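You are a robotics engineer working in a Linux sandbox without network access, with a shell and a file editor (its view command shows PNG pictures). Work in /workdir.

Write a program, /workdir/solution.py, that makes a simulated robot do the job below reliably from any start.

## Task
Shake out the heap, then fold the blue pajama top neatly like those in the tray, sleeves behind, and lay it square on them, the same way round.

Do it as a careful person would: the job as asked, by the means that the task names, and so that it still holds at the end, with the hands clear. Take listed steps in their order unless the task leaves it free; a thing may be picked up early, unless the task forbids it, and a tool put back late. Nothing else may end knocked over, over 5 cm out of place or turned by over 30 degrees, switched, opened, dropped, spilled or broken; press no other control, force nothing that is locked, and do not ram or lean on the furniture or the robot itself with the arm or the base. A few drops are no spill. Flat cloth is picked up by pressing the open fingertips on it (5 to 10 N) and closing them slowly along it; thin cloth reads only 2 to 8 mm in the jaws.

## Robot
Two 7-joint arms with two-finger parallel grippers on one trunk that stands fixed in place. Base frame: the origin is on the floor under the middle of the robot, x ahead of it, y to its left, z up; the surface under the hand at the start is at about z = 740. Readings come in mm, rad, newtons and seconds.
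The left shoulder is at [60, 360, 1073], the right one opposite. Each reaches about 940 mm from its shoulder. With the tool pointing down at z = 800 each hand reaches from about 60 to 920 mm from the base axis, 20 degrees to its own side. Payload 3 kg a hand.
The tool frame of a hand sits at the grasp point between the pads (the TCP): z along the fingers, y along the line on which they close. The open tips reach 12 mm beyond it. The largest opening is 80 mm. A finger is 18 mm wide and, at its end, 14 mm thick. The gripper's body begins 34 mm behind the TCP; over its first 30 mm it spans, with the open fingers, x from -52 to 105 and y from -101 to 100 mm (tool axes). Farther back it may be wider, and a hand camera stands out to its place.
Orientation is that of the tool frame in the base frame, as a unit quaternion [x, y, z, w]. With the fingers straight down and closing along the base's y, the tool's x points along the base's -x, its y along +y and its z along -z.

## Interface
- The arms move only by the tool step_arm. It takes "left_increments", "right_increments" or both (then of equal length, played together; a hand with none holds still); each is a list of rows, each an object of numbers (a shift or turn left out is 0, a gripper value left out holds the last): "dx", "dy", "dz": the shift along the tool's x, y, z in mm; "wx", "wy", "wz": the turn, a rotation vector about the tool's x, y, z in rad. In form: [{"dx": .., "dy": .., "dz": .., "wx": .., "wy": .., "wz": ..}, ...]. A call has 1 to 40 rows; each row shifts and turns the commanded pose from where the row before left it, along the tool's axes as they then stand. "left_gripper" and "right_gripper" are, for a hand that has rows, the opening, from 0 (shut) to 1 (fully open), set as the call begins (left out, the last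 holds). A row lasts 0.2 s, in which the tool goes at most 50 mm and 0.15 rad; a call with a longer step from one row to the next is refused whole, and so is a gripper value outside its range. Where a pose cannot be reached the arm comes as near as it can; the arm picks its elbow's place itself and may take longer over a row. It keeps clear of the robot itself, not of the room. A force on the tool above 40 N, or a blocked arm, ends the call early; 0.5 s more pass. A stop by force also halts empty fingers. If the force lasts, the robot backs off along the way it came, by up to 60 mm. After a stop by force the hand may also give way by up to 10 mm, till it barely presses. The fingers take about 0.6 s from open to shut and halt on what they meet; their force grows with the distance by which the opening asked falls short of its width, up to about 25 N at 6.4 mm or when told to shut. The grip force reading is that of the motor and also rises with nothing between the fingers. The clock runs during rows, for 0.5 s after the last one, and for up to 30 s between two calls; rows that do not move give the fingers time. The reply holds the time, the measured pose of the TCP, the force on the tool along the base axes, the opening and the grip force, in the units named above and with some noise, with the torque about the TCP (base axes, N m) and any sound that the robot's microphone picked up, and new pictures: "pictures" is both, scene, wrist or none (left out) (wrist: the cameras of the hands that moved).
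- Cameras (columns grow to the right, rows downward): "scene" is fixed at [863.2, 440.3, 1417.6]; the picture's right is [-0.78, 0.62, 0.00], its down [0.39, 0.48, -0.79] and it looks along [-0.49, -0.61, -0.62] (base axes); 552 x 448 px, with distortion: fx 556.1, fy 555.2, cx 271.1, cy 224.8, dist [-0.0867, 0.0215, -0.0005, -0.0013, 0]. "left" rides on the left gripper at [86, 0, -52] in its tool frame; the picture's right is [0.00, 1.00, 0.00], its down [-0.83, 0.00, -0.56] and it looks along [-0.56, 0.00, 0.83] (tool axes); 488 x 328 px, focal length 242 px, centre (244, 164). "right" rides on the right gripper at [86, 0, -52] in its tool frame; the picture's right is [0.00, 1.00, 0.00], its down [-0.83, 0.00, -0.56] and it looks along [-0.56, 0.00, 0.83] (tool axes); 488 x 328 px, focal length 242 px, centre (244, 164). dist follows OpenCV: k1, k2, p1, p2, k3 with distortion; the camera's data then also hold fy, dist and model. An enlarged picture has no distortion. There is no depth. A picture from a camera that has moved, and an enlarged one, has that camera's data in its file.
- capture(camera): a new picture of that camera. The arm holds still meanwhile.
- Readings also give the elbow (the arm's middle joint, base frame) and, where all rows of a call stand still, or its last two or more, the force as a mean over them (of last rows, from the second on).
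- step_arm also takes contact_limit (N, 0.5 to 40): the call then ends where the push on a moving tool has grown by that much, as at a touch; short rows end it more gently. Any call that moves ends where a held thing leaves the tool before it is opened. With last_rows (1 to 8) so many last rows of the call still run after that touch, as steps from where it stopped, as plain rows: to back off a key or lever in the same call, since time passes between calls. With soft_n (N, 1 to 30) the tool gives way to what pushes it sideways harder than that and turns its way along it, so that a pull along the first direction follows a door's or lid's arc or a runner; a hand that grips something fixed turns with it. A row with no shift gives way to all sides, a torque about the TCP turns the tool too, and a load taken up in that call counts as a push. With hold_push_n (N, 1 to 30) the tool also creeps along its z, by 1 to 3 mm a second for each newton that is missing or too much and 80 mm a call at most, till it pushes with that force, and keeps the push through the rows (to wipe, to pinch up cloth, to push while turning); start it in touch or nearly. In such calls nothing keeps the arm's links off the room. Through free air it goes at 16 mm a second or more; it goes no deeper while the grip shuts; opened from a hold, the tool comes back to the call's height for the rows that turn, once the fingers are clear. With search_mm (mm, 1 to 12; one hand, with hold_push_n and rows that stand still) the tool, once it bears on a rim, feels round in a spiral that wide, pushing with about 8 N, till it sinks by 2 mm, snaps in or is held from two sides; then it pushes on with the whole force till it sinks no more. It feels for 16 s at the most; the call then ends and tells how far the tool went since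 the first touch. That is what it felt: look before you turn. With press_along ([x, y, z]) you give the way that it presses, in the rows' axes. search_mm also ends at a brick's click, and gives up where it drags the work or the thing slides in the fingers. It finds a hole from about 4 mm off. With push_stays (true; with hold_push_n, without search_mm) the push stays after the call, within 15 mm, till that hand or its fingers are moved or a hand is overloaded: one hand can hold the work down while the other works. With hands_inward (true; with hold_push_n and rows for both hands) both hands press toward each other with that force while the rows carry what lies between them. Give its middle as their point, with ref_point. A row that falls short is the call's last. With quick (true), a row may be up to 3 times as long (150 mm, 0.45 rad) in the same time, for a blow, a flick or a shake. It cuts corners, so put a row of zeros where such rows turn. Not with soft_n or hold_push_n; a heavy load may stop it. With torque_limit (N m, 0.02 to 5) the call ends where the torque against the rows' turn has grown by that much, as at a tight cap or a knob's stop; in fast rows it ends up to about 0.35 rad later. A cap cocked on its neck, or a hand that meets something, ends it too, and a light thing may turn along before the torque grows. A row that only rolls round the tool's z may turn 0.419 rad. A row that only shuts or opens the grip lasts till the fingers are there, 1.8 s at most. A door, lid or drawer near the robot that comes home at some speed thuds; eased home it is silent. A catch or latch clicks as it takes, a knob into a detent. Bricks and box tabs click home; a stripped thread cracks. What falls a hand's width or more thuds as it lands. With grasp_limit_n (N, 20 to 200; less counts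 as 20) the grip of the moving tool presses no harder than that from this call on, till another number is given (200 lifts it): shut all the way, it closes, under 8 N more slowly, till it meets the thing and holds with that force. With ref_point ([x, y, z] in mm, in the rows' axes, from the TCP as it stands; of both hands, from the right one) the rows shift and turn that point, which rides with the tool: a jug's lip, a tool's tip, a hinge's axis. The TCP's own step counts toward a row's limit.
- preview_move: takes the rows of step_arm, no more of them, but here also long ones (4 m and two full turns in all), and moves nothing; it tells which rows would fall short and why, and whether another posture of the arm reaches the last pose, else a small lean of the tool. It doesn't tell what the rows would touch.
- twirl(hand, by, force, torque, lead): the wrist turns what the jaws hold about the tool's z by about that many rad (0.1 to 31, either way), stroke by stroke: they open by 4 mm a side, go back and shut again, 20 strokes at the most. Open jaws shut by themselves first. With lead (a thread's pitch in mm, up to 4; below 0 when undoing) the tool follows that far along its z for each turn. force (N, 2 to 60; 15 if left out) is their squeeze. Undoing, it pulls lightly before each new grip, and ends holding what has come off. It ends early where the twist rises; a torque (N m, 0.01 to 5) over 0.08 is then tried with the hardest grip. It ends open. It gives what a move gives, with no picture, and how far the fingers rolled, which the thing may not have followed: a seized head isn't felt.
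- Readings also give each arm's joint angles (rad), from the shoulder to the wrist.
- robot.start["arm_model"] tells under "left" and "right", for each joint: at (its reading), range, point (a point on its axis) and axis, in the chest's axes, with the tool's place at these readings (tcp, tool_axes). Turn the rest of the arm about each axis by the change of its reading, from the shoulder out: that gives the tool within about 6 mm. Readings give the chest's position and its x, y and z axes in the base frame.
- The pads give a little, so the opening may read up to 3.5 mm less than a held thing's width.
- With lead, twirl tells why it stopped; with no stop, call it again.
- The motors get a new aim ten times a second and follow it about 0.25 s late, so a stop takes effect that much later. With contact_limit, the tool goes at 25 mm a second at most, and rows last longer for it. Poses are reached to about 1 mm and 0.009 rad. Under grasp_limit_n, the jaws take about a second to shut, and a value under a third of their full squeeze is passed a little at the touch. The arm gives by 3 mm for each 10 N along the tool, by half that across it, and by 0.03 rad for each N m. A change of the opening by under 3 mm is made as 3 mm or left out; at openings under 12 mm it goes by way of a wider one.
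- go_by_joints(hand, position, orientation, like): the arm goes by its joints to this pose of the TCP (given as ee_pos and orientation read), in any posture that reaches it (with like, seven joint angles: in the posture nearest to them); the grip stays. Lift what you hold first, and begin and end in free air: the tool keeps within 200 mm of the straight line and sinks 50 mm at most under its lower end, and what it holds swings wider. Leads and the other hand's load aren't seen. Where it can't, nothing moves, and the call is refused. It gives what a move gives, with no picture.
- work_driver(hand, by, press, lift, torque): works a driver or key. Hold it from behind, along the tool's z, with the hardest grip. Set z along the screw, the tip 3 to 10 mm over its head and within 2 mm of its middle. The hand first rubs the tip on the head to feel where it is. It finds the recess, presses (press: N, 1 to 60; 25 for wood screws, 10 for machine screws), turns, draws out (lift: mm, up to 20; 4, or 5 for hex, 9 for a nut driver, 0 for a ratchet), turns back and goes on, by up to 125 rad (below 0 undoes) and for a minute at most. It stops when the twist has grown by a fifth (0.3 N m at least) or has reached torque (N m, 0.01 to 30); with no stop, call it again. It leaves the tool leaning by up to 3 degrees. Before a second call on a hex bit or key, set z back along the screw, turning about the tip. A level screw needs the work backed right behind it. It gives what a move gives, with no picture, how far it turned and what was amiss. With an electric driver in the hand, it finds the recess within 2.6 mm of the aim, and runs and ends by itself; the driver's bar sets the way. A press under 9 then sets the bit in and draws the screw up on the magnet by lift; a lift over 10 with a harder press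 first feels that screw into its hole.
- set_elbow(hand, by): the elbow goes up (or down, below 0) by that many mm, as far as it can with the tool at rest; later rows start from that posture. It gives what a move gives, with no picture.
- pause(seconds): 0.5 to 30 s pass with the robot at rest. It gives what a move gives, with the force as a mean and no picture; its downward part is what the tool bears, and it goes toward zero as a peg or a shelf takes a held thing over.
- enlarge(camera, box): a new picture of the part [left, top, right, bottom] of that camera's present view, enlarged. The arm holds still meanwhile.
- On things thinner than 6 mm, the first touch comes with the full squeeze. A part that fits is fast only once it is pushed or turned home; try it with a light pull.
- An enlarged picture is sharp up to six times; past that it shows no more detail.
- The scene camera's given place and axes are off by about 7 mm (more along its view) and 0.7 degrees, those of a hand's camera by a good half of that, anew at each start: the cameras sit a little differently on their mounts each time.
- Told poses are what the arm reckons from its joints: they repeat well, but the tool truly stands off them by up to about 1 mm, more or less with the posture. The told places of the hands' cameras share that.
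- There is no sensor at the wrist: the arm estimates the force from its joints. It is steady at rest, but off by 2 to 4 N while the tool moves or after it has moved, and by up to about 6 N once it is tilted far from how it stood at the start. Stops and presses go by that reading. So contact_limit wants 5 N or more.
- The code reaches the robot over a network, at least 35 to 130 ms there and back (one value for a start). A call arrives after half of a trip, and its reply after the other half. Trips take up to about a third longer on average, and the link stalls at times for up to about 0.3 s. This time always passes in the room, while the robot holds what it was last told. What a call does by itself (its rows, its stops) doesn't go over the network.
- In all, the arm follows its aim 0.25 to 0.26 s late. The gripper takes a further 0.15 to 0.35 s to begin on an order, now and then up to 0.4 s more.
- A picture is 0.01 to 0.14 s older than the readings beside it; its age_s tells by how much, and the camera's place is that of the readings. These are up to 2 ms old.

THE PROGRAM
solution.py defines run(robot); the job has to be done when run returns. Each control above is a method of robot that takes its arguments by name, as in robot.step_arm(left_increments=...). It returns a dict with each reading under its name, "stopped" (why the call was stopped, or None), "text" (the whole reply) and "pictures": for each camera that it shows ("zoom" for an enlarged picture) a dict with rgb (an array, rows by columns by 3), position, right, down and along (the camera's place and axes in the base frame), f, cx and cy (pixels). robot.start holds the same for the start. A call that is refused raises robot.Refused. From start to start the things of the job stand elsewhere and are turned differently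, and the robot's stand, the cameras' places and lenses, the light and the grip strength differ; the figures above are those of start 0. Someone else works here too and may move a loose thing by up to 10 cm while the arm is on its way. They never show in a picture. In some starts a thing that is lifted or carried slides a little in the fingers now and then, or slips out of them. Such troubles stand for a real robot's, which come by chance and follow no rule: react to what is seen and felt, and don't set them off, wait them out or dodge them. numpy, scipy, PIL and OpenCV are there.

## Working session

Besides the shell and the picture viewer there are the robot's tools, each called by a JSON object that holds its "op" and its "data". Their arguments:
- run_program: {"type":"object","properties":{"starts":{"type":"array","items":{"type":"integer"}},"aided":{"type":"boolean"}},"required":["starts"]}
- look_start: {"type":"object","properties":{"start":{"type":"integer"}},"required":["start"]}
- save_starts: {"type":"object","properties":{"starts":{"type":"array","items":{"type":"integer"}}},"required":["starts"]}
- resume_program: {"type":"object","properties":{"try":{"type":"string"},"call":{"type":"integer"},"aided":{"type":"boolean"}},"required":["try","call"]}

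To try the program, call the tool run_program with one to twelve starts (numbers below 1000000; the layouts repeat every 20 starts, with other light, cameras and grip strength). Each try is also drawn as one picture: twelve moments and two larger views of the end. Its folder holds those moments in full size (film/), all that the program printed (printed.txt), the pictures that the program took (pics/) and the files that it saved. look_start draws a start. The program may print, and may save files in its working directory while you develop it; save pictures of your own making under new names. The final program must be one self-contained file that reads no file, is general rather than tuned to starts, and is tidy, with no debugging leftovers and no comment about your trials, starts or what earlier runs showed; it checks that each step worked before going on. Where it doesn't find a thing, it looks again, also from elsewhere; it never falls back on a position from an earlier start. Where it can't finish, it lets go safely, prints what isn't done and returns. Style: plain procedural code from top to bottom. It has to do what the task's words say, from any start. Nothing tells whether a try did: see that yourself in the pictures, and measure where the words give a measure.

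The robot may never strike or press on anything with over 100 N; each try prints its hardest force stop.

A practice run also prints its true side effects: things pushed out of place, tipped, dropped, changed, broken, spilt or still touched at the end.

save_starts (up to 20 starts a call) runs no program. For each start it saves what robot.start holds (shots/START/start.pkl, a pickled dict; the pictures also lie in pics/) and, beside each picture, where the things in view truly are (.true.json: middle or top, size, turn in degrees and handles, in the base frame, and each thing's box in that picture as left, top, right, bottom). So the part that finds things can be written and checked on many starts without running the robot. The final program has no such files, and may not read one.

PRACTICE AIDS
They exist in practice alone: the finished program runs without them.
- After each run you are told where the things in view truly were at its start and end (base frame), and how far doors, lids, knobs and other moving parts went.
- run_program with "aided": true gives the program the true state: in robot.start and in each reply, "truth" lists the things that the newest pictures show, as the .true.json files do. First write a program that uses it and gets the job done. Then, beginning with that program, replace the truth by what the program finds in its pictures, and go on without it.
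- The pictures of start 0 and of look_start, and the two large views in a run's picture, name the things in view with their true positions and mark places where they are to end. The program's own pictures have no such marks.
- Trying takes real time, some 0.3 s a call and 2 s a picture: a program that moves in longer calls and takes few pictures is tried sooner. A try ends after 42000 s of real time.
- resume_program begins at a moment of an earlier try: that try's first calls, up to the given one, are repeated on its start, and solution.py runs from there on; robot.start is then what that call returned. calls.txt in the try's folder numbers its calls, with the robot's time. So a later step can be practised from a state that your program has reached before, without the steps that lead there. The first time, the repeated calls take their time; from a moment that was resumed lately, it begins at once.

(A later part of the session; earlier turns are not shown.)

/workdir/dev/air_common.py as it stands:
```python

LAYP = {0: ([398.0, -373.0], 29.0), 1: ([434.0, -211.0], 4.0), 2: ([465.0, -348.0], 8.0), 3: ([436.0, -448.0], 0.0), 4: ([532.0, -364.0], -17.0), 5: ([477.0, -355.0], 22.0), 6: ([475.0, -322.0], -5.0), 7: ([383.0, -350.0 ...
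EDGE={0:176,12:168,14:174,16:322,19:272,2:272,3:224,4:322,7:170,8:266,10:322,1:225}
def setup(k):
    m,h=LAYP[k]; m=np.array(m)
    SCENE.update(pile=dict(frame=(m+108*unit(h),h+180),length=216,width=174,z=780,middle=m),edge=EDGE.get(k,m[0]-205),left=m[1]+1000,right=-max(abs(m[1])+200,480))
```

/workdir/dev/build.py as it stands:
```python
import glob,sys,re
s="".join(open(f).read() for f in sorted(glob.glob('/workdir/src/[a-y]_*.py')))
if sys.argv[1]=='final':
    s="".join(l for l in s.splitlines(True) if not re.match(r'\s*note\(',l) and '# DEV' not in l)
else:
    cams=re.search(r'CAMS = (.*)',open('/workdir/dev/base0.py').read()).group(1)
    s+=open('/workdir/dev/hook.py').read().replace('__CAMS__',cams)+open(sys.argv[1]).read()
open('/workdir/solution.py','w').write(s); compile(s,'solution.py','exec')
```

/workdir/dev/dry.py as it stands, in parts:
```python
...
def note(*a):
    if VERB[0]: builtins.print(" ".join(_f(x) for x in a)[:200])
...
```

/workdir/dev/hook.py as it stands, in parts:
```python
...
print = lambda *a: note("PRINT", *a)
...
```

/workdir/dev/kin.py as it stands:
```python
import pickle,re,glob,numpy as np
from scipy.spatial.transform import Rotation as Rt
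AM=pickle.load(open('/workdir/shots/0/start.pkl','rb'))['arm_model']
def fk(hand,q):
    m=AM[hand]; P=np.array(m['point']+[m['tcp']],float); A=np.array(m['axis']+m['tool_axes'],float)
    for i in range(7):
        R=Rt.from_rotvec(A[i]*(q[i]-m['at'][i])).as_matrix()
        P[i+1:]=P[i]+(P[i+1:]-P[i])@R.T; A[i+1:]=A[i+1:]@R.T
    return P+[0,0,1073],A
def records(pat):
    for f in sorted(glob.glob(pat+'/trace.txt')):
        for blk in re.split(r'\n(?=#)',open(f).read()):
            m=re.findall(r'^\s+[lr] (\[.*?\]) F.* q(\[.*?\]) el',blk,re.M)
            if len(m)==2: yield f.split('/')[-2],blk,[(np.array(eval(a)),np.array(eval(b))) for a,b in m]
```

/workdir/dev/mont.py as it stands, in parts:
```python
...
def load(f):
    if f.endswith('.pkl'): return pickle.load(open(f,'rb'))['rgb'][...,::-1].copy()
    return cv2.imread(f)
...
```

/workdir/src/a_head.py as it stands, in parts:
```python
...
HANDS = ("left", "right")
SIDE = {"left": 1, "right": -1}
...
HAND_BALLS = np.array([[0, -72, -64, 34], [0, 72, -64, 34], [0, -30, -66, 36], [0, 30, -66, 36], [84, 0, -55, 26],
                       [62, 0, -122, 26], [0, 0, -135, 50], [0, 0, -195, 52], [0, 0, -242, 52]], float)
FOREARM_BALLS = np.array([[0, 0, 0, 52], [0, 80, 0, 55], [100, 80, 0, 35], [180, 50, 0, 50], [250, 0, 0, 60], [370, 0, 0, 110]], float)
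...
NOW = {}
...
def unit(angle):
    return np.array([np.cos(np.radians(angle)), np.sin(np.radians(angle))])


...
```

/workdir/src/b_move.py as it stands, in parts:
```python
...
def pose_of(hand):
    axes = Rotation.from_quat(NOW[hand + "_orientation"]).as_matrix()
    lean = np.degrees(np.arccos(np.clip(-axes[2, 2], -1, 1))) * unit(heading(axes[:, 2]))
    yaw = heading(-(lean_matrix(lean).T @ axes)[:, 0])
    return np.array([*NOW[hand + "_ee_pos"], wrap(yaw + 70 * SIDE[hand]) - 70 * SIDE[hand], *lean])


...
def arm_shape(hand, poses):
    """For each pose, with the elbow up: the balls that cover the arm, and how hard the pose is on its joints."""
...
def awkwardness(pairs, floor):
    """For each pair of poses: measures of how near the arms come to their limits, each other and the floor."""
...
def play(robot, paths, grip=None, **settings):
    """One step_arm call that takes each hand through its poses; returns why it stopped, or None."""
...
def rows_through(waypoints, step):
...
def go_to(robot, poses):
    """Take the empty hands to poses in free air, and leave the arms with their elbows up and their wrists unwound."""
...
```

```bash
cd /workdir; cut -c1-900 runs/011_start8/log.txt | tail -3; cat >> dev/kin.py <<'E'
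from scipy.spatial.distance import cdist
HB=np.array([[0,-72,-64,34],[0,72,-64,34],[0,-30,-66,36],[0,30,-66,36],[84,0,-55,26],[62,0,-122,26],[0,0,-135,50],[0,0,-195,52],[0,0,-242,52]],float)
def balls(h,q):
    P,A=fk(h,q); T=A[7:]
    f=-A[4]*(1 if h=='left' else -1); W=P[4]; y=A[5]
    return np.vstack([np.c_[P[7]+HB[:,:3]@T,HB[:,3]],np.r_[W,52],np.r_[W+80*y,55],np.r_[W+80*y-100*f,35],np.r_[W+50*y-180*f,50],np.r_[W-250*f,60],np.r_[P[3],100]])
def clear(q):
    L,R=balls('left',q[0]),balls('right',q[1]); C=cdist(L[:,:3],R[:,:3])-L[:,3:]-R[:,3]; i,j=np.unravel_index(C.argmin(),C.shape); return round(C.min()),int(i),int(j)
def jac(h,q):
    P,A=fk(h,q); return np.vstack([np.cross(A[:7],P[7]-P[:7]).T/1000,A[:7].T])
def swivel(h,q):
    P,A=fk(h,q); w=P[4]-P[0]; w/=np.linalg.norm(w); l=np.cross([0,0,1],w); l/=np.linalg.norm(l); e=P[3]-P[0]
    return np.degrees(np.arctan2(e@l,e@np.cross(w,l)))
def null(h,q):
    n=np.linalg.svd(jac(h,q))[2][-1]; return n*np.sign(swivel(h,q+.01*n)-swivel(h,q))
E
cat > /tmp/t.py <<'E'
exec(open('/workdir/dev/kin.py').read())
import sys
for k,name,hi in ((8,'spread',0),(12,'B',1)):
    L=pickle.load(open(f'/workdir/runs/011_start{k}/air.pkl','rb')); h=('left','right')[hi]; print(k,name,h)
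    for a,b in zip(L,L[1:]):
        if b[0][1]!=name or b[0][2]=='look': continue
        q0,q1=np.array(a[1][hi]),np.array(b[1][hi]); m=(q0+q1)/2
        if b[0][2]==0 and b[0][0]==1: continue
        print(b[0][0],' '.join('%.1f'%v for v in q1),'sw%.0f n%.3f'%(swivel(h,q1),null(h,m)@(q1-q0)),*clear(b[1]),''.join(b[4])[:70])
E
python3 /tmp/t.py
```

```text
#0 t35 refused spread 19 row 1 steps farther than a row can; nothing moved
#0 t38 refused hem it found no way there; nothing moved
#0 t218 real 121
8 spread left
1 0.4 0.3 0.0 2.2 -0.1 0.6 -1.5 sw1 n-0.001 117 1 0 
1 0.4 0.3 0.1 2.2 -0.2 0.7 -1.6 sw1 n0.006 112 1 0 
1 0.3 0.2 0.1 2.1 -0.2 0.8 -1.7 sw1 n0.004 110 1 0 
1 0.3 0.2 0.1 2.1 -0.1 0.9 -1.8 sw1 n0.004 111 1 0 
1 0.3 0.2 0.1 2.0 -0.2 0.9 -1.9 sw1 n0.003 110 1 0 
1 0.3 0.2 0.1 2.0 -0.2 1.0 -2.0 sw1 n0.003 116 1 0 
1 0.3 0.2 0.1 1.9 -0.2 1.0 -2.1 sw1 n0.001 111 1 0 
1 0.3 0.2 0.1 1.8 -0.2 1.1 -2.2 sw1 n0.004 107 1 0 
1 0.3 0.2 0.1 1.8 -0.2 1.2 -2.3 sw1 n-0.000 109 1 0 
1 0.3 0.2 0.1 1.7 -0.2 1.2 -2.4 sw2 n0.004 111 1 0 
1 0.3 0.2 0.1 1.6 -0.2 1.2 -2.5 sw2 n0.000 108 1 0 
1 0.3 0.3 0.1 1.6 -0.2 1.3 -2.6 sw2 n0.003 103 1 0 
1 0.3 0.3 0.2 1.5 -0.3 1.3 -2.7 sw3 n0.002 100 9 7 
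1 0.3 0.3 0.2 1.4 -0.3 1.4 -2.8 sw3 n0.001 93 9 7 
1 0.2 0.2 0.2 1.5 -0.3 1.4 -2.8 sw2 n0.005 90 9 7 
1 0.2 0.2 0.1 1.6 -0.3 1.3 -2.9 sw1 n0.002 86 9 7 
1 0.2 0.1 0.1 1.7 -0.3 1.3 -2.9 sw1 n0.002 84 9 7 
1 0.2 0.0 0.1 1.8 -0.3 1.2 -2.9 sw0 n0.001 81 9 7 left hand out of reach, approached as far as the arm can: row 1 (row 1
1 0.1 0.0 0.1 1.8 -0.3 1.2 -3.0 sw0 n0.002 78 9 7 left hand out of reach, approached as far as the arm can: row 1 (row 1
40 0.4 0.3 0.0 2.2 -0.1 0.6 -1.5 sw1 n0.006 115 1 0 hardest press of base, trunk or arm so far: 33 Nstops so far: 6
40 -0.6 0.6 1.0 2.1 -0.8 0.8 -1.1 sw27 n1.583 111 1 0 the left forearm leant on something, up to 42 Nhardest press of base, 
12 B right
1 0.5 0.4 0.5 2.2 -0.6 0.4 0.8 sw-11 n0.003 71 9 7 
1 0.5 0.4 0.6 2.3 -0.5 0.4 0.7 sw-11 n0.004 67 9 7 
1 0.3 0.3 0.7 2.3 -0.3 0.5 0.5 sw-10 n-0.003 72 9 7 
1 0.2 0.2 0.8 2.3 -0.1 0.5 0.3 sw-6 n-0.004 79 9 7 
1 0.1 0.0 0.8 2.3 0.0 0.6 0.2 sw-2 n-0.008 80 9 7 
1 0.1 -0.1 0.8 2.3 0.2 0.7 0.0 sw3 n0.004 83 9 7 
1 0.1 -0.2 0.7 2.4 0.3 0.8 -0.2 sw6 n0.002 91 9 7 
1 0.2 -0.3 0.7 2.5 0.4 0.8 -0.3 sw10 n0.000 95 1 0 
1 0.2 -0.3 0.6 2.5 0.4 0.9 -0.5 sw11 n-0.006 91 1 0 
1 0.2 -0.4 0.6 2.6 0.5 0.9 -0.6 sw13 n0.041 92 1 0 
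1 0.2 -0.5 0.5 2.6 0.5 1.0 -0.8 sw13 n-0.010 91 1 0 
1 0.2 -0.5 0.4 2.7 0.4 1.0 -0.9 sw12 n-0.005 90 1 0 
1 0.2 -0.5 0.3 2.7 0.4 1.1 -1.0 sw11 n-0.006 90 1 0 
1 0.2 -0.6 0.3 2.7 0.4 1.2 -1.2 sw9 n-0.005 91 1 0 
1 0.2 -0.6 0.2 2.8 0.3 1.2 -1.3 sw7 n-0.006 89 1 0 
1 0.1 -0.6 0.1 2.8 0.3 1.3 -1.4 sw4 n-0.006 89 1 0 
1 0.1 -0.6 0.0 2.8 0.2 1.3 -1.5 sw1 n-0.004 86 7 10 
1 0.1 -0.6 -0.0 2.7 0.2 1.4 -1.7 sw-1 n0.028 80 7 10 
1 0.0 -0.6 -0.1 2.8 0.1 1.4 -1.8 sw-4 n-0.004 76 7 10 
1 0.0 -0.6 -0.2 2.8 0.1 1.4 -1.9 sw-7 n-0.003 80 7 10 
1 -0.0 -0.6 -0.2 2.8 0.0 1.4 -2.1 sw-10 n-0.005 76 7 10 
1 -0.0 -0.6 -0.3 2.7 -0.0 1.4 -2.2 sw-12 n-0.004 81 7 10 
1 -0.1 -0.6 -0.4 2.8 -0.1 1.4 -2.3 sw-15 n-0.003 77 7 10 
1 -0.1 -0.7 -0.4 2.8 -0.2 1.4 -2.4 sw-18 n-0.003 75 7 10 
1 -0.1 -0.7 -0.5 2.8 -0.2 1.3 -2.5 sw-20 n0.027 73 6 0 
1 -0.1 -0.7 -0.5 2.7 -0.3 1.3 -2.7 sw-22 n-0.003 65 6 0 
1 -0.1 -0.6 -0.6 2.8 -0.3 1.2 -2.7 sw-21 n-0.004 61 6 0 
1 -0.1 -0.5 -0.6 2.7 -0.2 1.2 -2.7 sw-16 n-0.004 66 7 10 
1 -0.0 -0.4 -0.6 2.7 -0.2 1.2 -2.7 sw-12 n-0.002 64 7 10 
1 0.0 -0.3 -0.6 2.7 -0.1 1.1 -2.7 sw-10 n-0.002 65 7 10 
1 0.1 -0.2 -0.6 2.7 -0.0 1.0 -2.7 sw-8 n-0.001 62 7 10 
1 0.1 -0.2 -0.6 2.7 0.0 1.0 -2.7 sw-6 n-0.000 66 7 10 
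1 0.1 -0.1 -0.6 2.7 0.1 0.9 -2.8 sw-4 n-0.001 69 7 10 
1 0.2 -0.1 -0.6 2.6 0.2 0.9 -2.8 sw-2 n-0.002 75 7 10 
1 0.2 -0.0 -0.6 2.6 0.3 0.8 -2.9 sw-1 n0.002 74 7 10 
1 0.2 0.0 -0.6 2.6 0.4 0.8 -2.9 sw0 n0.003 69 7 10 
1 0.2 0.0 -0.5 2.5 0.4 0.8 -2.9 sw1 n-0.004 64 7 10 
1 0.2 0.1 -0.5 2.5 0.5 0.8 -2.9 sw3 n-0.003 67 7 10 
1 0.2 0.1 -0.5 2.4 0.4 0.8 -2.8 sw3 n-0.004 78 7 10 
40 0.8 0.4 0.4 2.2 -0.5 0.4 0.8 sw-7 n0.019 70 9 7 
40 0.6 0.1 -0.9 2.4 0.5 0.8 -2.9 sw6 n1.738 80 7 10 
```

```bash
cd /workdir; grep preview runs/011_start8/log.txt | cut -c1-700; sed -n 3,6p runs/011_start8/log.txt | cut -c1-400; cat > /tmp/t.py <<'E'
exec(open('/workdir/dev/kin.py').read())
for k in (8,12,4,19):
    L=pickle.load(open(f'/workdir/runs/011_start{k}/air.pkl','rb')); last=None
    for b in L:
        t=[l for l in b[4] if not l.startswith(('hardest','stops so'))]
        key=(b[0],[re.sub(r'[\d.]+','',l) for l in t])
        if (t and key!=last) or (b[0][0]==40 and b[0][2]==1): print(k,b[0],[round(swivel(h,np.array(q))) for h,q in zip(('left','right'),b[1])],clear(b[1]),' '.join(t).replace('hand out of reach, approached as far as the arm can','')[:130])
        last=key
E
python3 /tmp/t.py
```

```text
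#0 t0 preview {stopped:None text:left hand would fall short: row 1, 2 (row 1: the arm would meet the other arm; short by 38.0 mm and 0.0 rad; no clear posture reaches the last pose from here) left hand would fall short:row 1, 2 (row 1: the arm would meet the other arm; short by 38.0 mm and 0.0 rad; no clear posture reaches the last pose from here)}
#0 t35 refused spread 19 row 1 steps farther than a row can; nothing moved
#0 t38 refused hem it found no way there; nothing moved
#0 t218 real 121
8 (1, 'spread', 1) [0, -3] (81, 9, 7) left : row 1 (row 1: the arm would meet the other arm; short by 13.0 mm and 0.0 rad) right : row 1 (row 1: the arm would meet the 
8 (1, 'hem', 'look') [19, -4] (93, 9, 7) right : row 1 (row 1: the arm would meet the other arm; short by 13.0 mm and 0.017 rad) the left forearm leant on something, up to
8 (1, 'hem', 0) [20, -2] (93, 9, 7) the left forearm leant on something, up to 15 N
8 (1, 'hem', 1) [43, -4] (86, 1, 0) the left forearm leant on something, up to 22 N stopped in row 1 (left hand): the arm was blocked (forearm on something outside); 
8 (1, 'B', 0) [11, -5] (73, 9, 7) the left forearm leant on something, up to 34 N stopped in row 1 (left hand): the arm was blocked (forearm on something outside); 
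8 (1, 'B', 1) [12, -5] (77, 9, 7) the left forearm leant on something, up to 61 N stopped in row 1 (left hand): the arm was blocked (forearm on something outside); 
8 (40, 'spread', 1) [27, -3] (111, 1, 0) the left forearm leant on something, up to 42 N stopped in row 1 (left hand): the arm was blocked (forearm on something outside); 
8 (40, 'hem', 1) [26, -3] (88, 1, 0) the left forearm leant on something, up to 55 N stopped in row 11 (left hand): the arm was blocked (forearm on something outside);
8 (40, 'A', 1) [-7, 3] (93, 6, 10) 
8 (40, 'A', 1) [-6, -2] (85, 7, 10) 
8 (40, 'B', 0) [14, 1] (160, 8, 8) the left forearm leant on something, up to 21 N stopped in row 1 (left hand): the arm was blocked (forearm on something outside); 
8 (40, 'B', 1) [-11, 1] (87, 7, 10) the left forearm leant on something, up to 6 N
8 (40, 'B', 1) [-12, 27] (113, 1, 10) 
12 (1, 'A', 1) [14, -2] (70, 9, 7) right : row 1 (row 1: the arm would meet the other arm; short by 23.0 mm and 0.052 rad)
12 (40, 'spread', 1) [5, 0] (110, 0, 0) 
12 (40, 'hem', 1) [1, -6] (70, 9, 7) 
12 (40, 'A', 1) [45, -9] (59, 7, 10) 
12 (40, 'A', 1) [49, -8] (64, 7, 10) 
12 (40, 'B', 1) [-3, 6] (80, 7, 10) 
4 (40, 'spread', 1) [53, -3] (100, 8, 7) 
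4 (40, 'spread', 1) [54, -2] (119, 7, 0) 
4 (40, 'hem', 0) [38, -7] (70, 1, 0) left : row 13 (row 13: the arm would meet the other arm; short by 24.0 mm and 0.087 rad)
4 (40, 'hem', 1) [36, -19] (81, 1, 0) 
4 (40, 'A', 1) [22, -1] (68, 7, 10) 
4 (40, 'A', 1) [21, -2] (93, 7, 10) 
4 (40, 'B', 1) [29, 2] (87, 7, 10) 
19 (1, 'A', 'look') [14, -10] (70, 9, 7) right : row 4 (row 4: the arm would meet the other arm; short by 23.0 mm and 0.07 rad)
19 (1, 'B', 0) [8, -17] (78, 9, 7) right : row 1 (row 1: the arm would meet the other arm; short by 38.0 mm and 0.07 rad)
19 (40, 'spread', 1) [21, -4] (107, 0, 0) 
19 (40, 'hem', 1) [17, -15] (76, 9, 7) 
19 (40, 'A', 1) [14, 11] (56, 7, 10) 
19 (40, 'B', 0) [1, -6] (83, 9, 7) right : row 9 (row 9: the arm would meet the other arm; short by 33.0 mm and 0.07 rad)
19 (40, 'B', 1) [15, 2] (81, 7, 10) 
```

```bash
cd /workdir; cat >> dev/kin.py <<'E'
SEGN=['upper','fore','wrist','tool','hand','cam']
def segs(h,q,n=12):
    P,A=fk(h,q); T=A[7:]; t=np.linspace(0,1,n)[:,None]
    S=[(P[0],P[3]),(P[3],P[4]),(P[4],P[7]-207*T[2]),(P[7]-207*T[2],P[7]-100*T[2]),(P[7]-64*T[2]-70*T[1],P[7]-64*T[2]+70*T[1]),(P[7]+[86,0,-52]@T,P[7]+[86,0,-52]@T)]
    return np.array([a+t*(b-a) for a,b in S])
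def segd(q):
    L,R=segs('left',q[0]),segs('right',q[1]); n=L.shape[1]
    return cdist(L.reshape(-1,3),R.reshape(-1,3)).reshape(6,n,6,n).min((1,3))
def states():
    for d,blk,r in records('/workdir/runs/0[01][0789]*'): yield d[1:].replace('start','')+blk.split()[0],[x[1] for x in r],blk
    for f in sorted(glob.glob('/workdir/runs/*/air.pkl')):
        for b in pickle.load(open(f,'rb')): yield f.split('/')[-2][1:].replace('start','')+'*',np.array(b[1]),' '.join(b[4])
E
cat > /tmp/t.py <<'E'
exec(open('/workdir/dev/kin.py').read())
S=list(states()); D=np.array([segd(q) for _,q,_ in S])
print(SEGN); print(D.min(0).round()); print(np.percentile(D,1,axis=0).round())
for (n,q,t),d in zip(S,D):
    if 'other arm' in t:
        o=np.argsort(d.ravel())[:5]; print(n,re.findall(r'short by ([\d]+)',t),[f'{SEGN[i//6]}-{SEGN[i%6]} {d.ravel()[i]:.0f}' for i in o])
E
python3 /tmp/t.py | tr -d "'"
```

```text
[upper, fore, wrist, tool, hand, cam]
[[421. 223. 156. 144. 111. 129.]
 [239. 181.  93.  93.  61. 170.]
 [238. 132. 131.  99.  61. 170.]
 [216. 132. 143. 111.  87. 171.]
 [161. 148. 128. 128.  75. 143.]
 [162. 169. 169. 105.  72. 107.]]
[[452. 291. 251. 242. 211. 268.]
 [297. 221. 138. 136. 144. 235.]
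 [295. 216. 160. 154. 151. 247.]
 [293. 210. 172. 149. 138. 225.]
 [258. 207. 199. 151. 113. 194.]
 [310. 277. 252. 199. 175. 266.]]
08_8#28 [17] [hand-fore 155, tool-fore 177, wrist-fore 178, wrist-wrist 214, tool-wrist 214]
08_8#29 [11] [wrist-fore 132, tool-fore 132, tool-wrist 191, wrist-wrist 191, hand-fore 202]
09_16#56 [11] [cam-hand 116, cam-tool 133, hand-hand 146, hand-tool 158, tool-tool 195]
09_19#28 [] [fore-hand 114, upper-hand 161, upper-cam 164, fore-cam 187, fore-tool 190]
09_4#73 [22, 12] [fore-hand 128, wrist-hand 128, hand-hand 158, fore-tool 180, wrist-tool 183]
10_16#35 [42] [hand-hand 188, fore-tool 208, fore-wrist 210, tool-hand 216, fore-hand 219]
10_16#71 [18] [hand-hand 173, fore-hand 189, wrist-hand 190, tool-hand 194, wrist-tool 195]
10_19#95 [21] [hand-tool 128, hand-wrist 128, tool-wrist 155, tool-tool 155, hand-fore 164]
10_4#73 [15] [hand-hand 130, hand-tool 164, tool-hand 165, tool-tool 170, wrist-tool 183]
10_4#74 [6] [hand-hand 140, hand-tool 166, tool-tool 177, tool-hand 178, wrist-tool 185]
11_12* [23] [hand-hand 150, tool-hand 163, hand-tool 164, tool-tool 170, wrist-tool 174]
11_19* [23] [hand-hand 163, fore-tool 171, fore-wrist 171, wrist-tool 173, wrist-wrist 173]
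11_19* [38] [fore-tool 168, fore-wrist 168, hand-hand 172, wrist-tool 180, wrist-wrist 184]
11_19* [33] [fore-tool 182, fore-wrist 182, hand-hand 185, wrist-tool 186, wrist-wrist 188]
11_4* [24] [hand-hand 138, tool-hand 163, hand-tool 167, tool-tool 167, wrist-tool 180]
11_8* [13, 13] [fore-tool 150, fore-wrist 155, fore-hand 161, wrist-hand 169, hand-hand 178]
11_8* [38, 38] [fore-tool 146, fore-wrist 151, fore-hand 160, wrist-hand 167, hand-hand 177]
11_8* [13] [fore-hand 176, fore-tool 177, hand-hand 178, fore-wrist 181, wrist-hand 182]
```

```bash
cd /workdir; cat dev/air_common.py > dev/v5.py; cat >> dev/v5.py <<'E'
def variant(k): return dict(k=k)
def dev_run(spy):
    robot = spy.r; k = P["k"]; setup(k); LOG = []; rng = np.random.default_rng(k); t0 = time.time()
    radii = np.r_[HAND_BALLS[:, 3], FOREARM_BALLS[:, 3]]
    def rec(tag):
        LOG.append((tag, [NOW[h + "_joint angles"] for h in HANDS], [pose_of(h) for h in HANDS], NOW["clock"], [l for l in NOW["text"].split("\n") if not l.startswith(("left_", "right_", "clock", "chest", "left joints", "right joints", "hardest", "stops so"))]))
    def clearance(pair):
        l, r = (arm_shape(h, pair[i:i + 1])[0][0] for i, h in enumerate(HANDS))
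        return (spatial.distance.cdist(l, r) - radii - radii[:, None]).min()
    trial = 0
    while time.time() - t0 < 700:
        M = rng.uniform([330, -300, 930], [680, 230, 1150]); phi = rng.uniform(0, 150)
        yaws = np.array([phi - 180, phi]) + rng.normal(0, 20, 2) if rng.random() < .5 else rng.uniform([-200, -30], [30, 200])
        leans = rng.normal(0, 14, (2, 2))
        def pair(s): return np.c_[M + np.outer([s / 2, -s / 2], np.r_[unit(phi), 0]), yaws, leans]
        s = next((s for s in range(450, 60, -10) if clearance(pair(s)) < 125), None)
        if s is None or s == 450: continue
        a = awkwardness(np.array([pair(s + 150), pair(s - 60)]), 800)
        if max(a[:, :8].max(), a[:, 23:].max()) > 1.0: continue
        trial += 1
        try:
            go_to(robot, dict(zip(HANDS, pair(s + 150)))); play(robot, rows_through([dict(zip(HANDS, pair(s)))], 30))
            rec((trial, "start", None))
            for j in range(14):
                h = HANDS[j % 2]; goal = pose_of(h) - np.r_[SIDE[h] * 12 * unit(phi), 0, 0, 0, 0]; q = np.array(NOW[h + "_joint angles"])
                stop = play(robot, {h: [goal]}); rec((trial, h, goal))
                if stop or "reach" in NOW["text"] or np.abs(q - NOW[h + "_joint angles"]).max() > .12: break
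            play(robot, rows_through([dict(zip(HANDS, pair(s + 150)))], 30))
        except robot.Refused as e: note("refused", trial, e)
        pickle.dump(LOG, open("probe.pkl", "wb"))
E
python3 dev/build.py dev/v5.py
```

```text
(no output)
```

{"op": "run_program", "data": {"starts": [2,6,11,18,5], "aided": true}}

```text
start 2: the program ran to its end; ended at 1383 s after 1214 calls; force stops 4, the hardest at 45 N; side effects: none; picture: runs/012_start2/film.png
truly, at the start (base frame, mm): blue pajama top middle [642.0, -27.0, 772.0], its own corners (two of the hem, then the upper outer ends) [[564.0, -41.0, 741.0], [635.0, -24.0, 741.0], [703.0, -118.0, 741.0], [577.0, 43.0, 741.0]], the middle of its top edge [728.0, -39.0, 745.0], 20% lying open; folded red pajama top middle [465.0, -348.0, 776.0], turned -82.0 degrees; valet tray middle [465.0, -353.0, 747.0], turned -83.0 degrees
truly, at the end (base frame, mm): blue pajama top middle [642.0, -27.0, 772.0], its own corners (two of the hem, then the upper outer ends) [[564.0, -41.0, 741.0], [635.0, -24.0, 741.0], [703.0, -118.0, 741.0], [577.0, 43.0, 741.0]], the middle of its top edge [728.0, -39.0, 745.0], 20% lying open; folded red pajama top middle [465.0, -348.0, 776.0], turned -82.0 degrees; valet tray middle [465.0, -353.0, 747.0], turned -83.0 degrees

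start 6: the program ran to its end; ended at 1369 s after 1164 calls; force stops 6, the hardest at 49 N; side effects: none; picture: runs/012_start6/film.png
truly, at the start (base frame, mm): blue pajama top middle [651.0, 21.0, 772.0], its own corners (two of the hem, then the upper outer ends) [[576.0, 47.0, 741.0], [646.0, 27.0, 741.0], [660.0, -89.0, 741.0], [629.0, 113.0, 741.0]], the middle of its top edge [721.0, -31.0, 745.0], 21% lying open; folded red pajama top middle [475.0, -322.0, 776.0], turned -95.0 degrees; folded yellow pajama top middle [473.0, -335.0, 755.0], turned -97.0 degrees; valet tray middle [473.0, -327.0, 747.0], turned -96.0 degrees
truly, at the end (base frame, mm): blue pajama top middle [651.0, 21.0, 772.0], its own corners (two of the hem, then the upper outer ends) [[576.0, 47.0, 741.0], [646.0, 27.0, 741.0], [660.0, -89.0, 741.0], [629.0, 113.0, 741.0]], the middle of its top edge [721.0, -31.0, 745.0], 21% lying open; folded red pajama top middle [475.0, -322.0, 776.0], turned -95.0 degrees; folded yellow pajama top middle [473.0, -335.0, 755.0], turned -97.0 degrees; valet tray middle [473.0, -327.0, 747.0], turned -96.0 degrees

start 11: the program ran to its end; ended at 1393 s after 1245 calls; force stops 7, the hardest at 53 N; side effects: none; picture: runs/012_start11/film.png
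truly, at the start (base frame, mm): blue pajama top middle [679.0, 74.0, 772.0], its own corners (two of the hem, then the upper outer ends) [[600.0, 87.0, 741.0], [673.0, 79.0, 741.0], [707.0, -32.0, 741.0], [641.0, 161.0, 741.0]], the middle of its top edge [756.0, 34.0, 745.0], 21% lying open; folded red pajama top middle [437.0, -301.0, 776.0], turned -91.0 degrees; folded yellow pajama top middle [435.0, -311.0, 755.0], turned -93.0 degrees; valet tray middle [435.0, -306.0, 747.0], turned -92.0 degrees
truly, at the end (base frame, mm): blue pajama top middle [679.0, 74.0, 772.0], its own corners (two of the hem, then the upper outer ends) [[600.0, 87.0, 741.0], [673.0, 79.0, 741.0], [707.0, -32.0, 741.0], [641.0, 161.0, 741.0]], the middle of its top edge [756.0, 34.0, 745.0], 21% lying open; folded red pajama top middle [437.0, -301.0, 776.0], turned -91.0 degrees; folded yellow pajama top middle [435.0, -311.0, 755.0], turned -93.0 degrees; valet tray middle [435.0, -306.0, 747.0], turned -92.0 degrees

start 18: the program ran to its end; ended at 1367 s after 1186 calls; force stops 3, the hardest at 49 N; side effects: none; picture: runs/012_start18/film.png
truly, at the start (base frame, mm): blue pajama top middle [707.0, -31.0, 772.0], its own corners (two of the hem, then the upper outer ends) [[630.0, -12.0, 741.0], [701.0, -26.0, 741.0], [724.0, -140.0, 741.0], [677.0, 59.0, 741.0]], the middle of its top edge [780.0, -78.0, 745.0], 20% lying open; folded red pajama top middle [420.0, -304.0, 776.0], turned -92.0 degrees; folded yellow pajama top middle [418.0, -315.0, 755.0], turned -94.0 degrees; valet tray middle [419.0, -309.0, 747.0], turned -93.0 degrees
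truly, at the end (base frame, mm): blue pajama top middle [707.0, -31.0, 772.0], its own corners (two of the hem, then the upper outer ends) [[630.0, -12.0, 741.0], [701.0, -26.0, 741.0], [724.0, -140.0, 741.0], [677.0, 59.0, 741.0]], the middle of its top edge [780.0, -78.0, 745.0], 20% lying open; folded red pajama top middle [420.0, -304.0, 776.0], turned -92.0 degrees; folded yellow pajama top middle [418.0, -315.0, 755.0], turned -94.0 degrees; valet tray middle [419.0, -309.0, 747.0], turned -93.0 degrees

start 5: the program ran to its end; ended at 1390 s after 1225 calls; force stops 3, the hardest at 44 N; side effects: none; picture: runs/012_start5/film.png
truly, at the start (base frame, mm): blue pajama top middle [623.0, -36.0, 772.0], its own corners (two of the hem, then the upper outer ends) [[544.0, -41.0, 741.0], [616.0, -32.0, 741.0], [673.0, -134.0, 741.0], [567.0, 41.0, 741.0]], the middle of its top edge [707.0, -58.0, 745.0], 21% lying open; folded red pajama top middle [477.0, -355.0, 776.0], turned -68.0 degrees; folded yellow pajama top middle [480.0, -362.0, 755.0], turned -71.0 degrees; valet tray middle [478.0, -360.0, 747.0], turned -70.0 degrees
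truly, at the end (base frame, mm): blue pajama top middle [623.0, -36.0, 772.0], its own corners (two of the hem, then the upper outer ends) [[544.0, -41.0, 741.0], [616.0, -32.0, 741.0], [673.0, -134.0, 741.0], [567.0, 41.0, 741.0]], the middle of its top edge [707.0, -58.0, 745.0], 21% lying open; folded red pajama top middle [477.0, -355.0, 776.0], turned -68.0 degrees; folded yellow pajama top middle [480.0, -362.0, 755.0], turned -71.0 degrees; valet tray middle [478.0, -360.0, 747.0], turned -70.0 degrees
```

```bash
cd /workdir && ls && ls runs dev src && wc -l src/* && cat src/a_head.py src/b_move.py
```

```text
dev
pics
runs
shots
solution.py
src
start0
dev:
air_common.py
base0.py
build.py
dry.py
e1.py
e2.py
e3.py
e4.py
e5.py
ed.py
fin.py
hook.py
kin.py
lay.py
lg.sh
mont.py
off.py
ov.py
rv.py
src_009
tab.py
v1.py
v2.py
v3.py
v4.py
v5.py
vis.py

runs:
002_start7
003_start0
004_start0
004_start13
004_start3
004_start6
005_start0
006_start0
007_start0
007_start12
007_start13
007_start14
007_start2
007_start3
007_start7
007_start8
008_start0
008_start12
008_start14
008_start16
008_start19
008_start2
008_start3
008_start4
008_start7
008_start8
009_start0
009_start12
009_start14
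009_start16
009_start19
009_start2
009_start3
009_start4
009_start7
009_start8
010_start0
010_start1
010_start10
010_start12
010_start14
010_start16
010_start19
010_start2
010_start3
010_start4
010_start7
010_start8
011_start12
011_start19
011_start4
011_start8
012_start11
012_start18
012_start2
012_start5
012_start6

src:
a_head.py
b_move.py
c_see.py
d_look.py
e_work.py
   77 src/a_head.py
  178 src/b_move.py
  189 src/c_see.py
   68 src/d_look.py
  299 src/e_work.py
  811 total
"""Shake out the blue pajama top, fold it and lay it on the pile in the tray.

Lengths are in mm and angles in degrees. A hand's pose is [x, y, z, yaw, lean_x, lean_y]:
at yaw 0 the fingers close along the base's y, and the lean tells which way they point.
A garment's frame is (origin, heading): u runs from the collar to the hem, v across.
"""
import cv2
import numpy as np
from scipy import ndimage, optimize, spatial
from scipy.spatial.transform import Rotation

HANDS = ("left", "right")
SIDE = {"left": 1, "right": -1}
SHOULDER = {hand: np.array([60.0, 360.0 * SIDE[hand], 1073.0]) for hand in HANDS}
REACH = 930.0
FINGERS_DOWN = np.diag([-1.0, 1.0, -1.0])
TABLE_Z = 740.0

# Balls (x, y, z, radius) that cover a gripper with its camera, in the tool frame; the forearm,
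# from the wrist joint back (x) and to the left (y); and the column under a shoulder.
HAND_BALLS = np.array([[0, -72, -64, 34], [0, 72, -64, 34], [0, -30, -66, 36], [0, 30, -66, 36], [84, 0, -55, 26],
                       [62, 0, -122, 26], [0, 0, -135, 50], [0, 0, -195, 52], [0, 0, -242, 52]], float)
FOREARM_BALLS = np.array([[0, 0, 0, 52], [0, 80, 0, 55], [100, 80, 0, 35], [180, 50, 0, 50], [250, 0, 0, 60], [370, 0, 0, 110]], float)
COLUMN_BALLS = np.array([[0, 0, 0, 110], [0, 0, -130, 70], [0, 0, -250, 85]], float)

# The map of the table as seen from above.
CELL = 2.0
MAP_X = np.arange(120.0, 1100.0, CELL)
MAP_Y = np.arange(-800.0, 700.0, CELL)
MAP_XY = np.stack(np.meshgrid(MAP_X, MAP_Y, indexing="ij"), -1)

# The cut of the top: half of its outline (u, v) when it lies flat.
LENGTH = 431.0
HALF_WIDTH = 158.0
OUTLINE = {
    "yoke": [(16, 0), (13, 28), (0, 53), (17, 72), (42, 135)],
    "sleeve": [(42, 135), (103, 247), (180, 201), (173, 161)],
    "side": [(200, HALF_WIDTH), (LENGTH, HALF_WIDTH)],
    "hem": [(LENGTH, HALF_WIDTH), (LENGTH, 0)],
}
CUFF_GRIP = np.array([125.0, 222.0])
HEM_GRIP = np.array([LENGTH - 16, HALF_WIDTH - 16])

# The robot's latest readings, and what it has seen of the pile and the table.
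NOW = {}
SCENE = {}


# ---------------------------------------------------------------- geometry

def unit(angle):
    return np.array([np.cos(np.radians(angle)), np.sin(np.radians(angle))])


def heading(vector):
    return float(np.degrees(np.arctan2(vector[1], vector[0])))


def wrap(angle, period=360.0):
    return (angle + period / 2) % period - period / 2


def to_base(frame, uv):
    return frame[0] + np.asarray(uv, float) @ np.array([unit(frame[1]), unit(frame[1] + 90)])


def to_frame(frame, xy):
    return (np.asarray(xy, float) - frame[0]) @ np.array([unit(frame[1]), unit(frame[1] + 90)]).T


def along_line(corners, spacing=6.0):
    """Evenly spaced points on a polyline."""
    corners = np.asarray(corners, float)
    run_length = np.r_[0, np.cumsum(np.linalg.norm(np.diff(corners, axis=0), axis=1))]
    at = np.arange(spacing / 2, run_length[-1], spacing)
    return np.stack([np.interp(at, run_length, corners[:, i]) for i in (0, 1)], -1)


# ---------------------------------------------------------------- moving

def lean_matrix(lean):
    lean = np.asarray(lean, float)
    turn = np.stack([lean[..., 1], -lean[..., 0], np.zeros(lean.shape[:-1])], -1)
    return Rotation.from_rotvec(turn, degrees=True).as_matrix()


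def tool_axes(pose):
    pose = np.asarray(pose, float)
    yaw = Rotation.from_rotvec(pose[..., 3:4] * [0, 0, 1], degrees=True).as_matrix()
    return lean_matrix(pose[..., 4:]) @ yaw @ FINGERS_DOWN


def pose_of(hand):
    axes = Rotation.from_quat(NOW[hand + "_orientation"]).as_matrix()
    lean = np.degrees(np.arccos(np.clip(-axes[2, 2], -1, 1))) * unit(heading(axes[:, 2]))
    yaw = heading(-(lean_matrix(lean).T @ axes)[:, 0])
    return np.array([*NOW[hand + "_ee_pos"], wrap(yaw + 70 * SIDE[hand]) - 70 * SIDE[hand], *lean])


def shifted(poses, shift):
    return {hand: pose + np.r_[shift, 0, 0, 0] for hand, pose in poses.items()}


def raised(poses, by):
    return shifted(poses, [0, 0, by])


def normed(vectors):
    return vectors / np.linalg.norm(vectors, axis=-1, keepdims=True)


def beyond(value, limit, scale):
    return (np.maximum((value - limit) / scale, 0)) ** 2


def arm_shape(hand, poses):
    """For each pose, with the elbow up: the balls that cover the arm, and how hard the pose is on its joints."""
    axes = tool_axes(poses)
    fingers = axes[..., 2]
    flange = poses[:, :3] - 207 * fingers - SHOULDER[hand]
    axle = normed(np.cross([0, 0, 1], flange))
    for _ in range(2):
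        offset = normed(np.cross(fingers, axle))
        wrist = flange - 88 * offset
        reach = np.linalg.norm(wrist, axis=1, keepdims=True)
        bend = 0.21 + np.arccos(np.clip((reach ** 2 + 393 ** 2 - 327 ** 2) / (2 * 393 * reach), -1, 0.99))
        left = normed(np.cross([0, 0, 1], wrist))
        forearm = (np.cos(bend) * wrist + np.sin(bend) * np.cross(left, wrist)) / reach
        axle = np.cross(forearm, fingers) + 0.5 * left
    balls = np.hstack([poses[:, None, :3] + HAND_BALLS[:, :3] @ axes.transpose(0, 2, 1),
                       (SHOULDER[hand] + wrist)[:, None] + FOREARM_BALLS[:, :2] @ np.stack([-forearm, normed(axle)], 1)])
    wind = np.degrees(np.arctan2(-np.sum(offset * axes[..., 1], 1), -np.sum(offset * axes[..., 0], 1)))
    rough = poses[:, 3] - np.degrees(np.arctan2(wrist[:, 1], wrist[:, 0]))
    wind = SIDE[hand] * (rough + wrap(wind - rough))
    straight = 1.2 * np.abs(np.sum(fingers * left, 1)) - np.sum(np.cross(forearm, fingers) * left, 1)
    return balls, np.stack([beyond(reach[:, 0], 650, 25), beyond(np.linalg.norm(wrist[:, :2], axis=1), 275, -25),
                            beyond(np.abs(wind + 45), 115, 18), beyond(straight, -0.15, 0.22)], 1)


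def awkwardness(pairs, floor):
    """For each pair of poses: measures of how near the arms come to their limits, each other and the floor."""
    (left, left_strain), (right, right_strain) = (arm_shape(hand, pairs[:, i]) for i, hand in enumerate(HANDS))
    radii = np.r_[HAND_BALLS[:, 3], FOREARM_BALLS[:, 3]]
    measures = [left_strain, right_strain,
                beyond((np.linalg.norm(left[:, :, None] - right[:, None], axis=-1) - radii).min(2) - radii, 75, -18)]
    for balls, other in ((left, "right"), (right, "left")):
        column = np.linalg.norm(balls[:, :, None] - SHOULDER[other] - COLUMN_BALLS[:, :3], axis=-1) - COLUMN_BALLS[:, 3]
        measures += [beyond((column.min(2) - radii).min(1), 70, -18), beyond((balls[..., 2] - radii).min(1), floor + 10, -8),
                     beyond((balls[..., 1] + radii).max(1), SCENE["left"], 20), beyond((balls[..., 1] - radii).min(1), SCENE["right"], -20)]
    return np.column_stack(measures)


def within_reach(pair):
    """A pair of places, drawn in together if one of them lies beyond its arm's reach."""
    for place, hand in zip(pair, HANDS):
        arm = place - SHOULDER[hand]
        excess = np.linalg.norm(arm[:2]) - np.sqrt(REACH ** 2 - arm[2] ** 2)
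        pair = pair - max(excess, 0) * np.r_[normed(arm[:2]), 0]
    return pair


def plan_course(places, closing, slack, turning=True):
    """Poses for both hands that pinch at the first pair of places and take the cloth through the others.

    The fingers close along the heading closing, give or take the slack, and then turn with the line
    between the hands. They lean only as far as reach and room demand. Also returns the worst awkwardness.
    """
    places = np.array([places[0], *map(within_reach, places[1:])])
    count = len(places)
    turns = turning * np.unwrap([heading(left - right) for left, right in places], period=360)
    floor = np.minimum(places[:, :, 2].min(1), places[count // 2:, :, 2].min())
    level = np.r_[1, np.zeros(count - 1)][:, None]

    def pairs_of(values):
        yaws = values[:, None, :2, None] + (turns - turns[0])[:, None, None]
        leans = values[:, 2:].reshape(-1, count, 2, 2)
        return np.concatenate([np.broadcast_to(places, (len(values), count, 2, 3)), yaws, leans], -1)

    def faults(values):
        pairs = pairs_of(values)
        yaws, leans = pairs[..., 3], pairs[..., 4:]
        roll = np.sum(leans * np.moveaxis(unit(yaws + 90), 0, -1), -1)
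        parts = [awkwardness(pairs.reshape(-1, 2, 6), np.tile(floor, len(values))), leans / (45 - 25 * level[..., None]),
                 np.diff(leans, axis=1) / 15, roll * level / 0.5, wrap(yaws[:, 0] + 90 - closing, 180) / slack]
        return np.hstack([part.reshape(len(values), -1) for part in parts])

    def slopes(values):
        both = faults(values + 0.05 * np.eye(len(values) + 1, len(values)))
        return (both[:-1] - both[-1]).T / 0.05

    choices = [wrap(closing + np.array([90, 270]) + 70 * SIDE[hand]) - 70 * SIDE[hand] for hand in HANDS]
    fits = [optimize.least_squares(lambda values: faults(values[None])[0], np.r_[left, right, [0, -15, 0, 15] * count],
                                   slopes, ftol=0.003, max_nfev=40, x_scale=10.0) for left in choices[0] for right in choices[1]]
    pairs = pairs_of(min(fits, key=lambda fit: fit.cost).x[None])[0]
    return [dict(zip(HANDS, pair)) for pair in pairs], awkwardness(pairs, floor).max()


def play(robot, paths, grip=None, **settings):
    """One step_arm call that takes each hand through its poses; returns why it stopped, or None."""
    for hand, path in paths.items():
        path = np.array([pose_of(hand), *path])
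        axes = tool_axes(path)
        shifts = np.einsum("nij,ni->nj", axes[:-1], np.diff(path[:, :3], axis=0))
        turns = Rotation.from_matrix(axes[:-1].transpose(0, 2, 1) @ axes[1:]).as_rotvec()
        settings[hand + "_increments"] = [dict(zip(("dx", "dy", "dz", "wx", "wy", "wz"), row))
                                          for row in np.round(np.hstack([shifts, turns]), 5).tolist()]
        if grip is not None:
            settings[hand + "_gripper"] = grip / 80.0
    NOW.update(robot.step_arm(**settings))
    return NOW["stopped"]


def hold_still(robot, hands, rows, **settings):
    return play(robot, {hand: [pose_of(hand)] * rows for hand in hands}, **settings)


def rows_through(waypoints, step):
    paths = {hand: [pose_of(hand)] for hand in waypoints[0]}
    for goal in waypoints:
        changes = [goal[hand] - path[-1] for hand, path in paths.items()]
        count = max(max(np.linalg.norm(c[:3]) / step, np.linalg.norm(c[3:]) / 7.5) for c in changes)
        for hand, path in paths.items():
            path.extend(np.linspace(path[-1], goal[hand], int(count) + 2)[1:])
    return {hand: path[1:] for hand, path in paths.items()}


def move(robot, *waypoints, step=45.0, **settings):
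    """Take the hands through the waypoints; raises RuntimeError if they don't get there."""
    paths = rows_through(waypoints, step)
    while any(paths.values()):
        part = {hand: path[:40] for hand, path in paths.items()}
        stopped = play(robot, part, **settings)
        if stopped:
            raise RuntimeError(stopped)
        for hand, path in part.items():
            if np.linalg.norm(pose_of(hand)[:3] - path[-1][:3]) > 8:  # DEV
                note("SHORT", hand, pose_of(hand), path[-1])  # DEV
                play(robot, {h: p[:40] for h, p in rows_through([{h: p[-1] for h, p in part.items()}], step).items()}, **settings)  # DEV
            if np.linalg.norm(pose_of(hand)[:3] - path[-1][:3]) > 35:
                raise RuntimeError(f"the {hand} hand fell short of its goal")
        paths = {hand: path[40:] for hand, path in paths.items()}


def go_to(robot, poses):
    """Take the empty hands to poses in free air, and leave the arms with their elbows up and their wrists unwound."""
    play(robot, {hand: path[:40] for hand, path in rows_through([poses], 45).items()}, grip=80)
    for hand, pose in poses.items():
        joints = NOW[hand + "_joint angles"]
        if max(abs(joints[2]), abs(joints[4])) > 0.7 or np.linalg.norm(pose_of(hand) - pose) > 10:
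            bearing = np.radians(heading(pose[:2] - SHOULDER[hand][:2]))
            like = [-SIDE[hand] * bearing, 0, 0, 2.0, 0, 1.2, SIDE[hand] * (np.radians(pose[3]) - bearing)]
            NOW.update(robot.go_by_joints(hand=hand, position=pose[:3].tolist(), like=[float(angle) for angle in like],
                                          orientation=Rotation.from_matrix(tool_axes(pose)).as_quat().tolist()))
```

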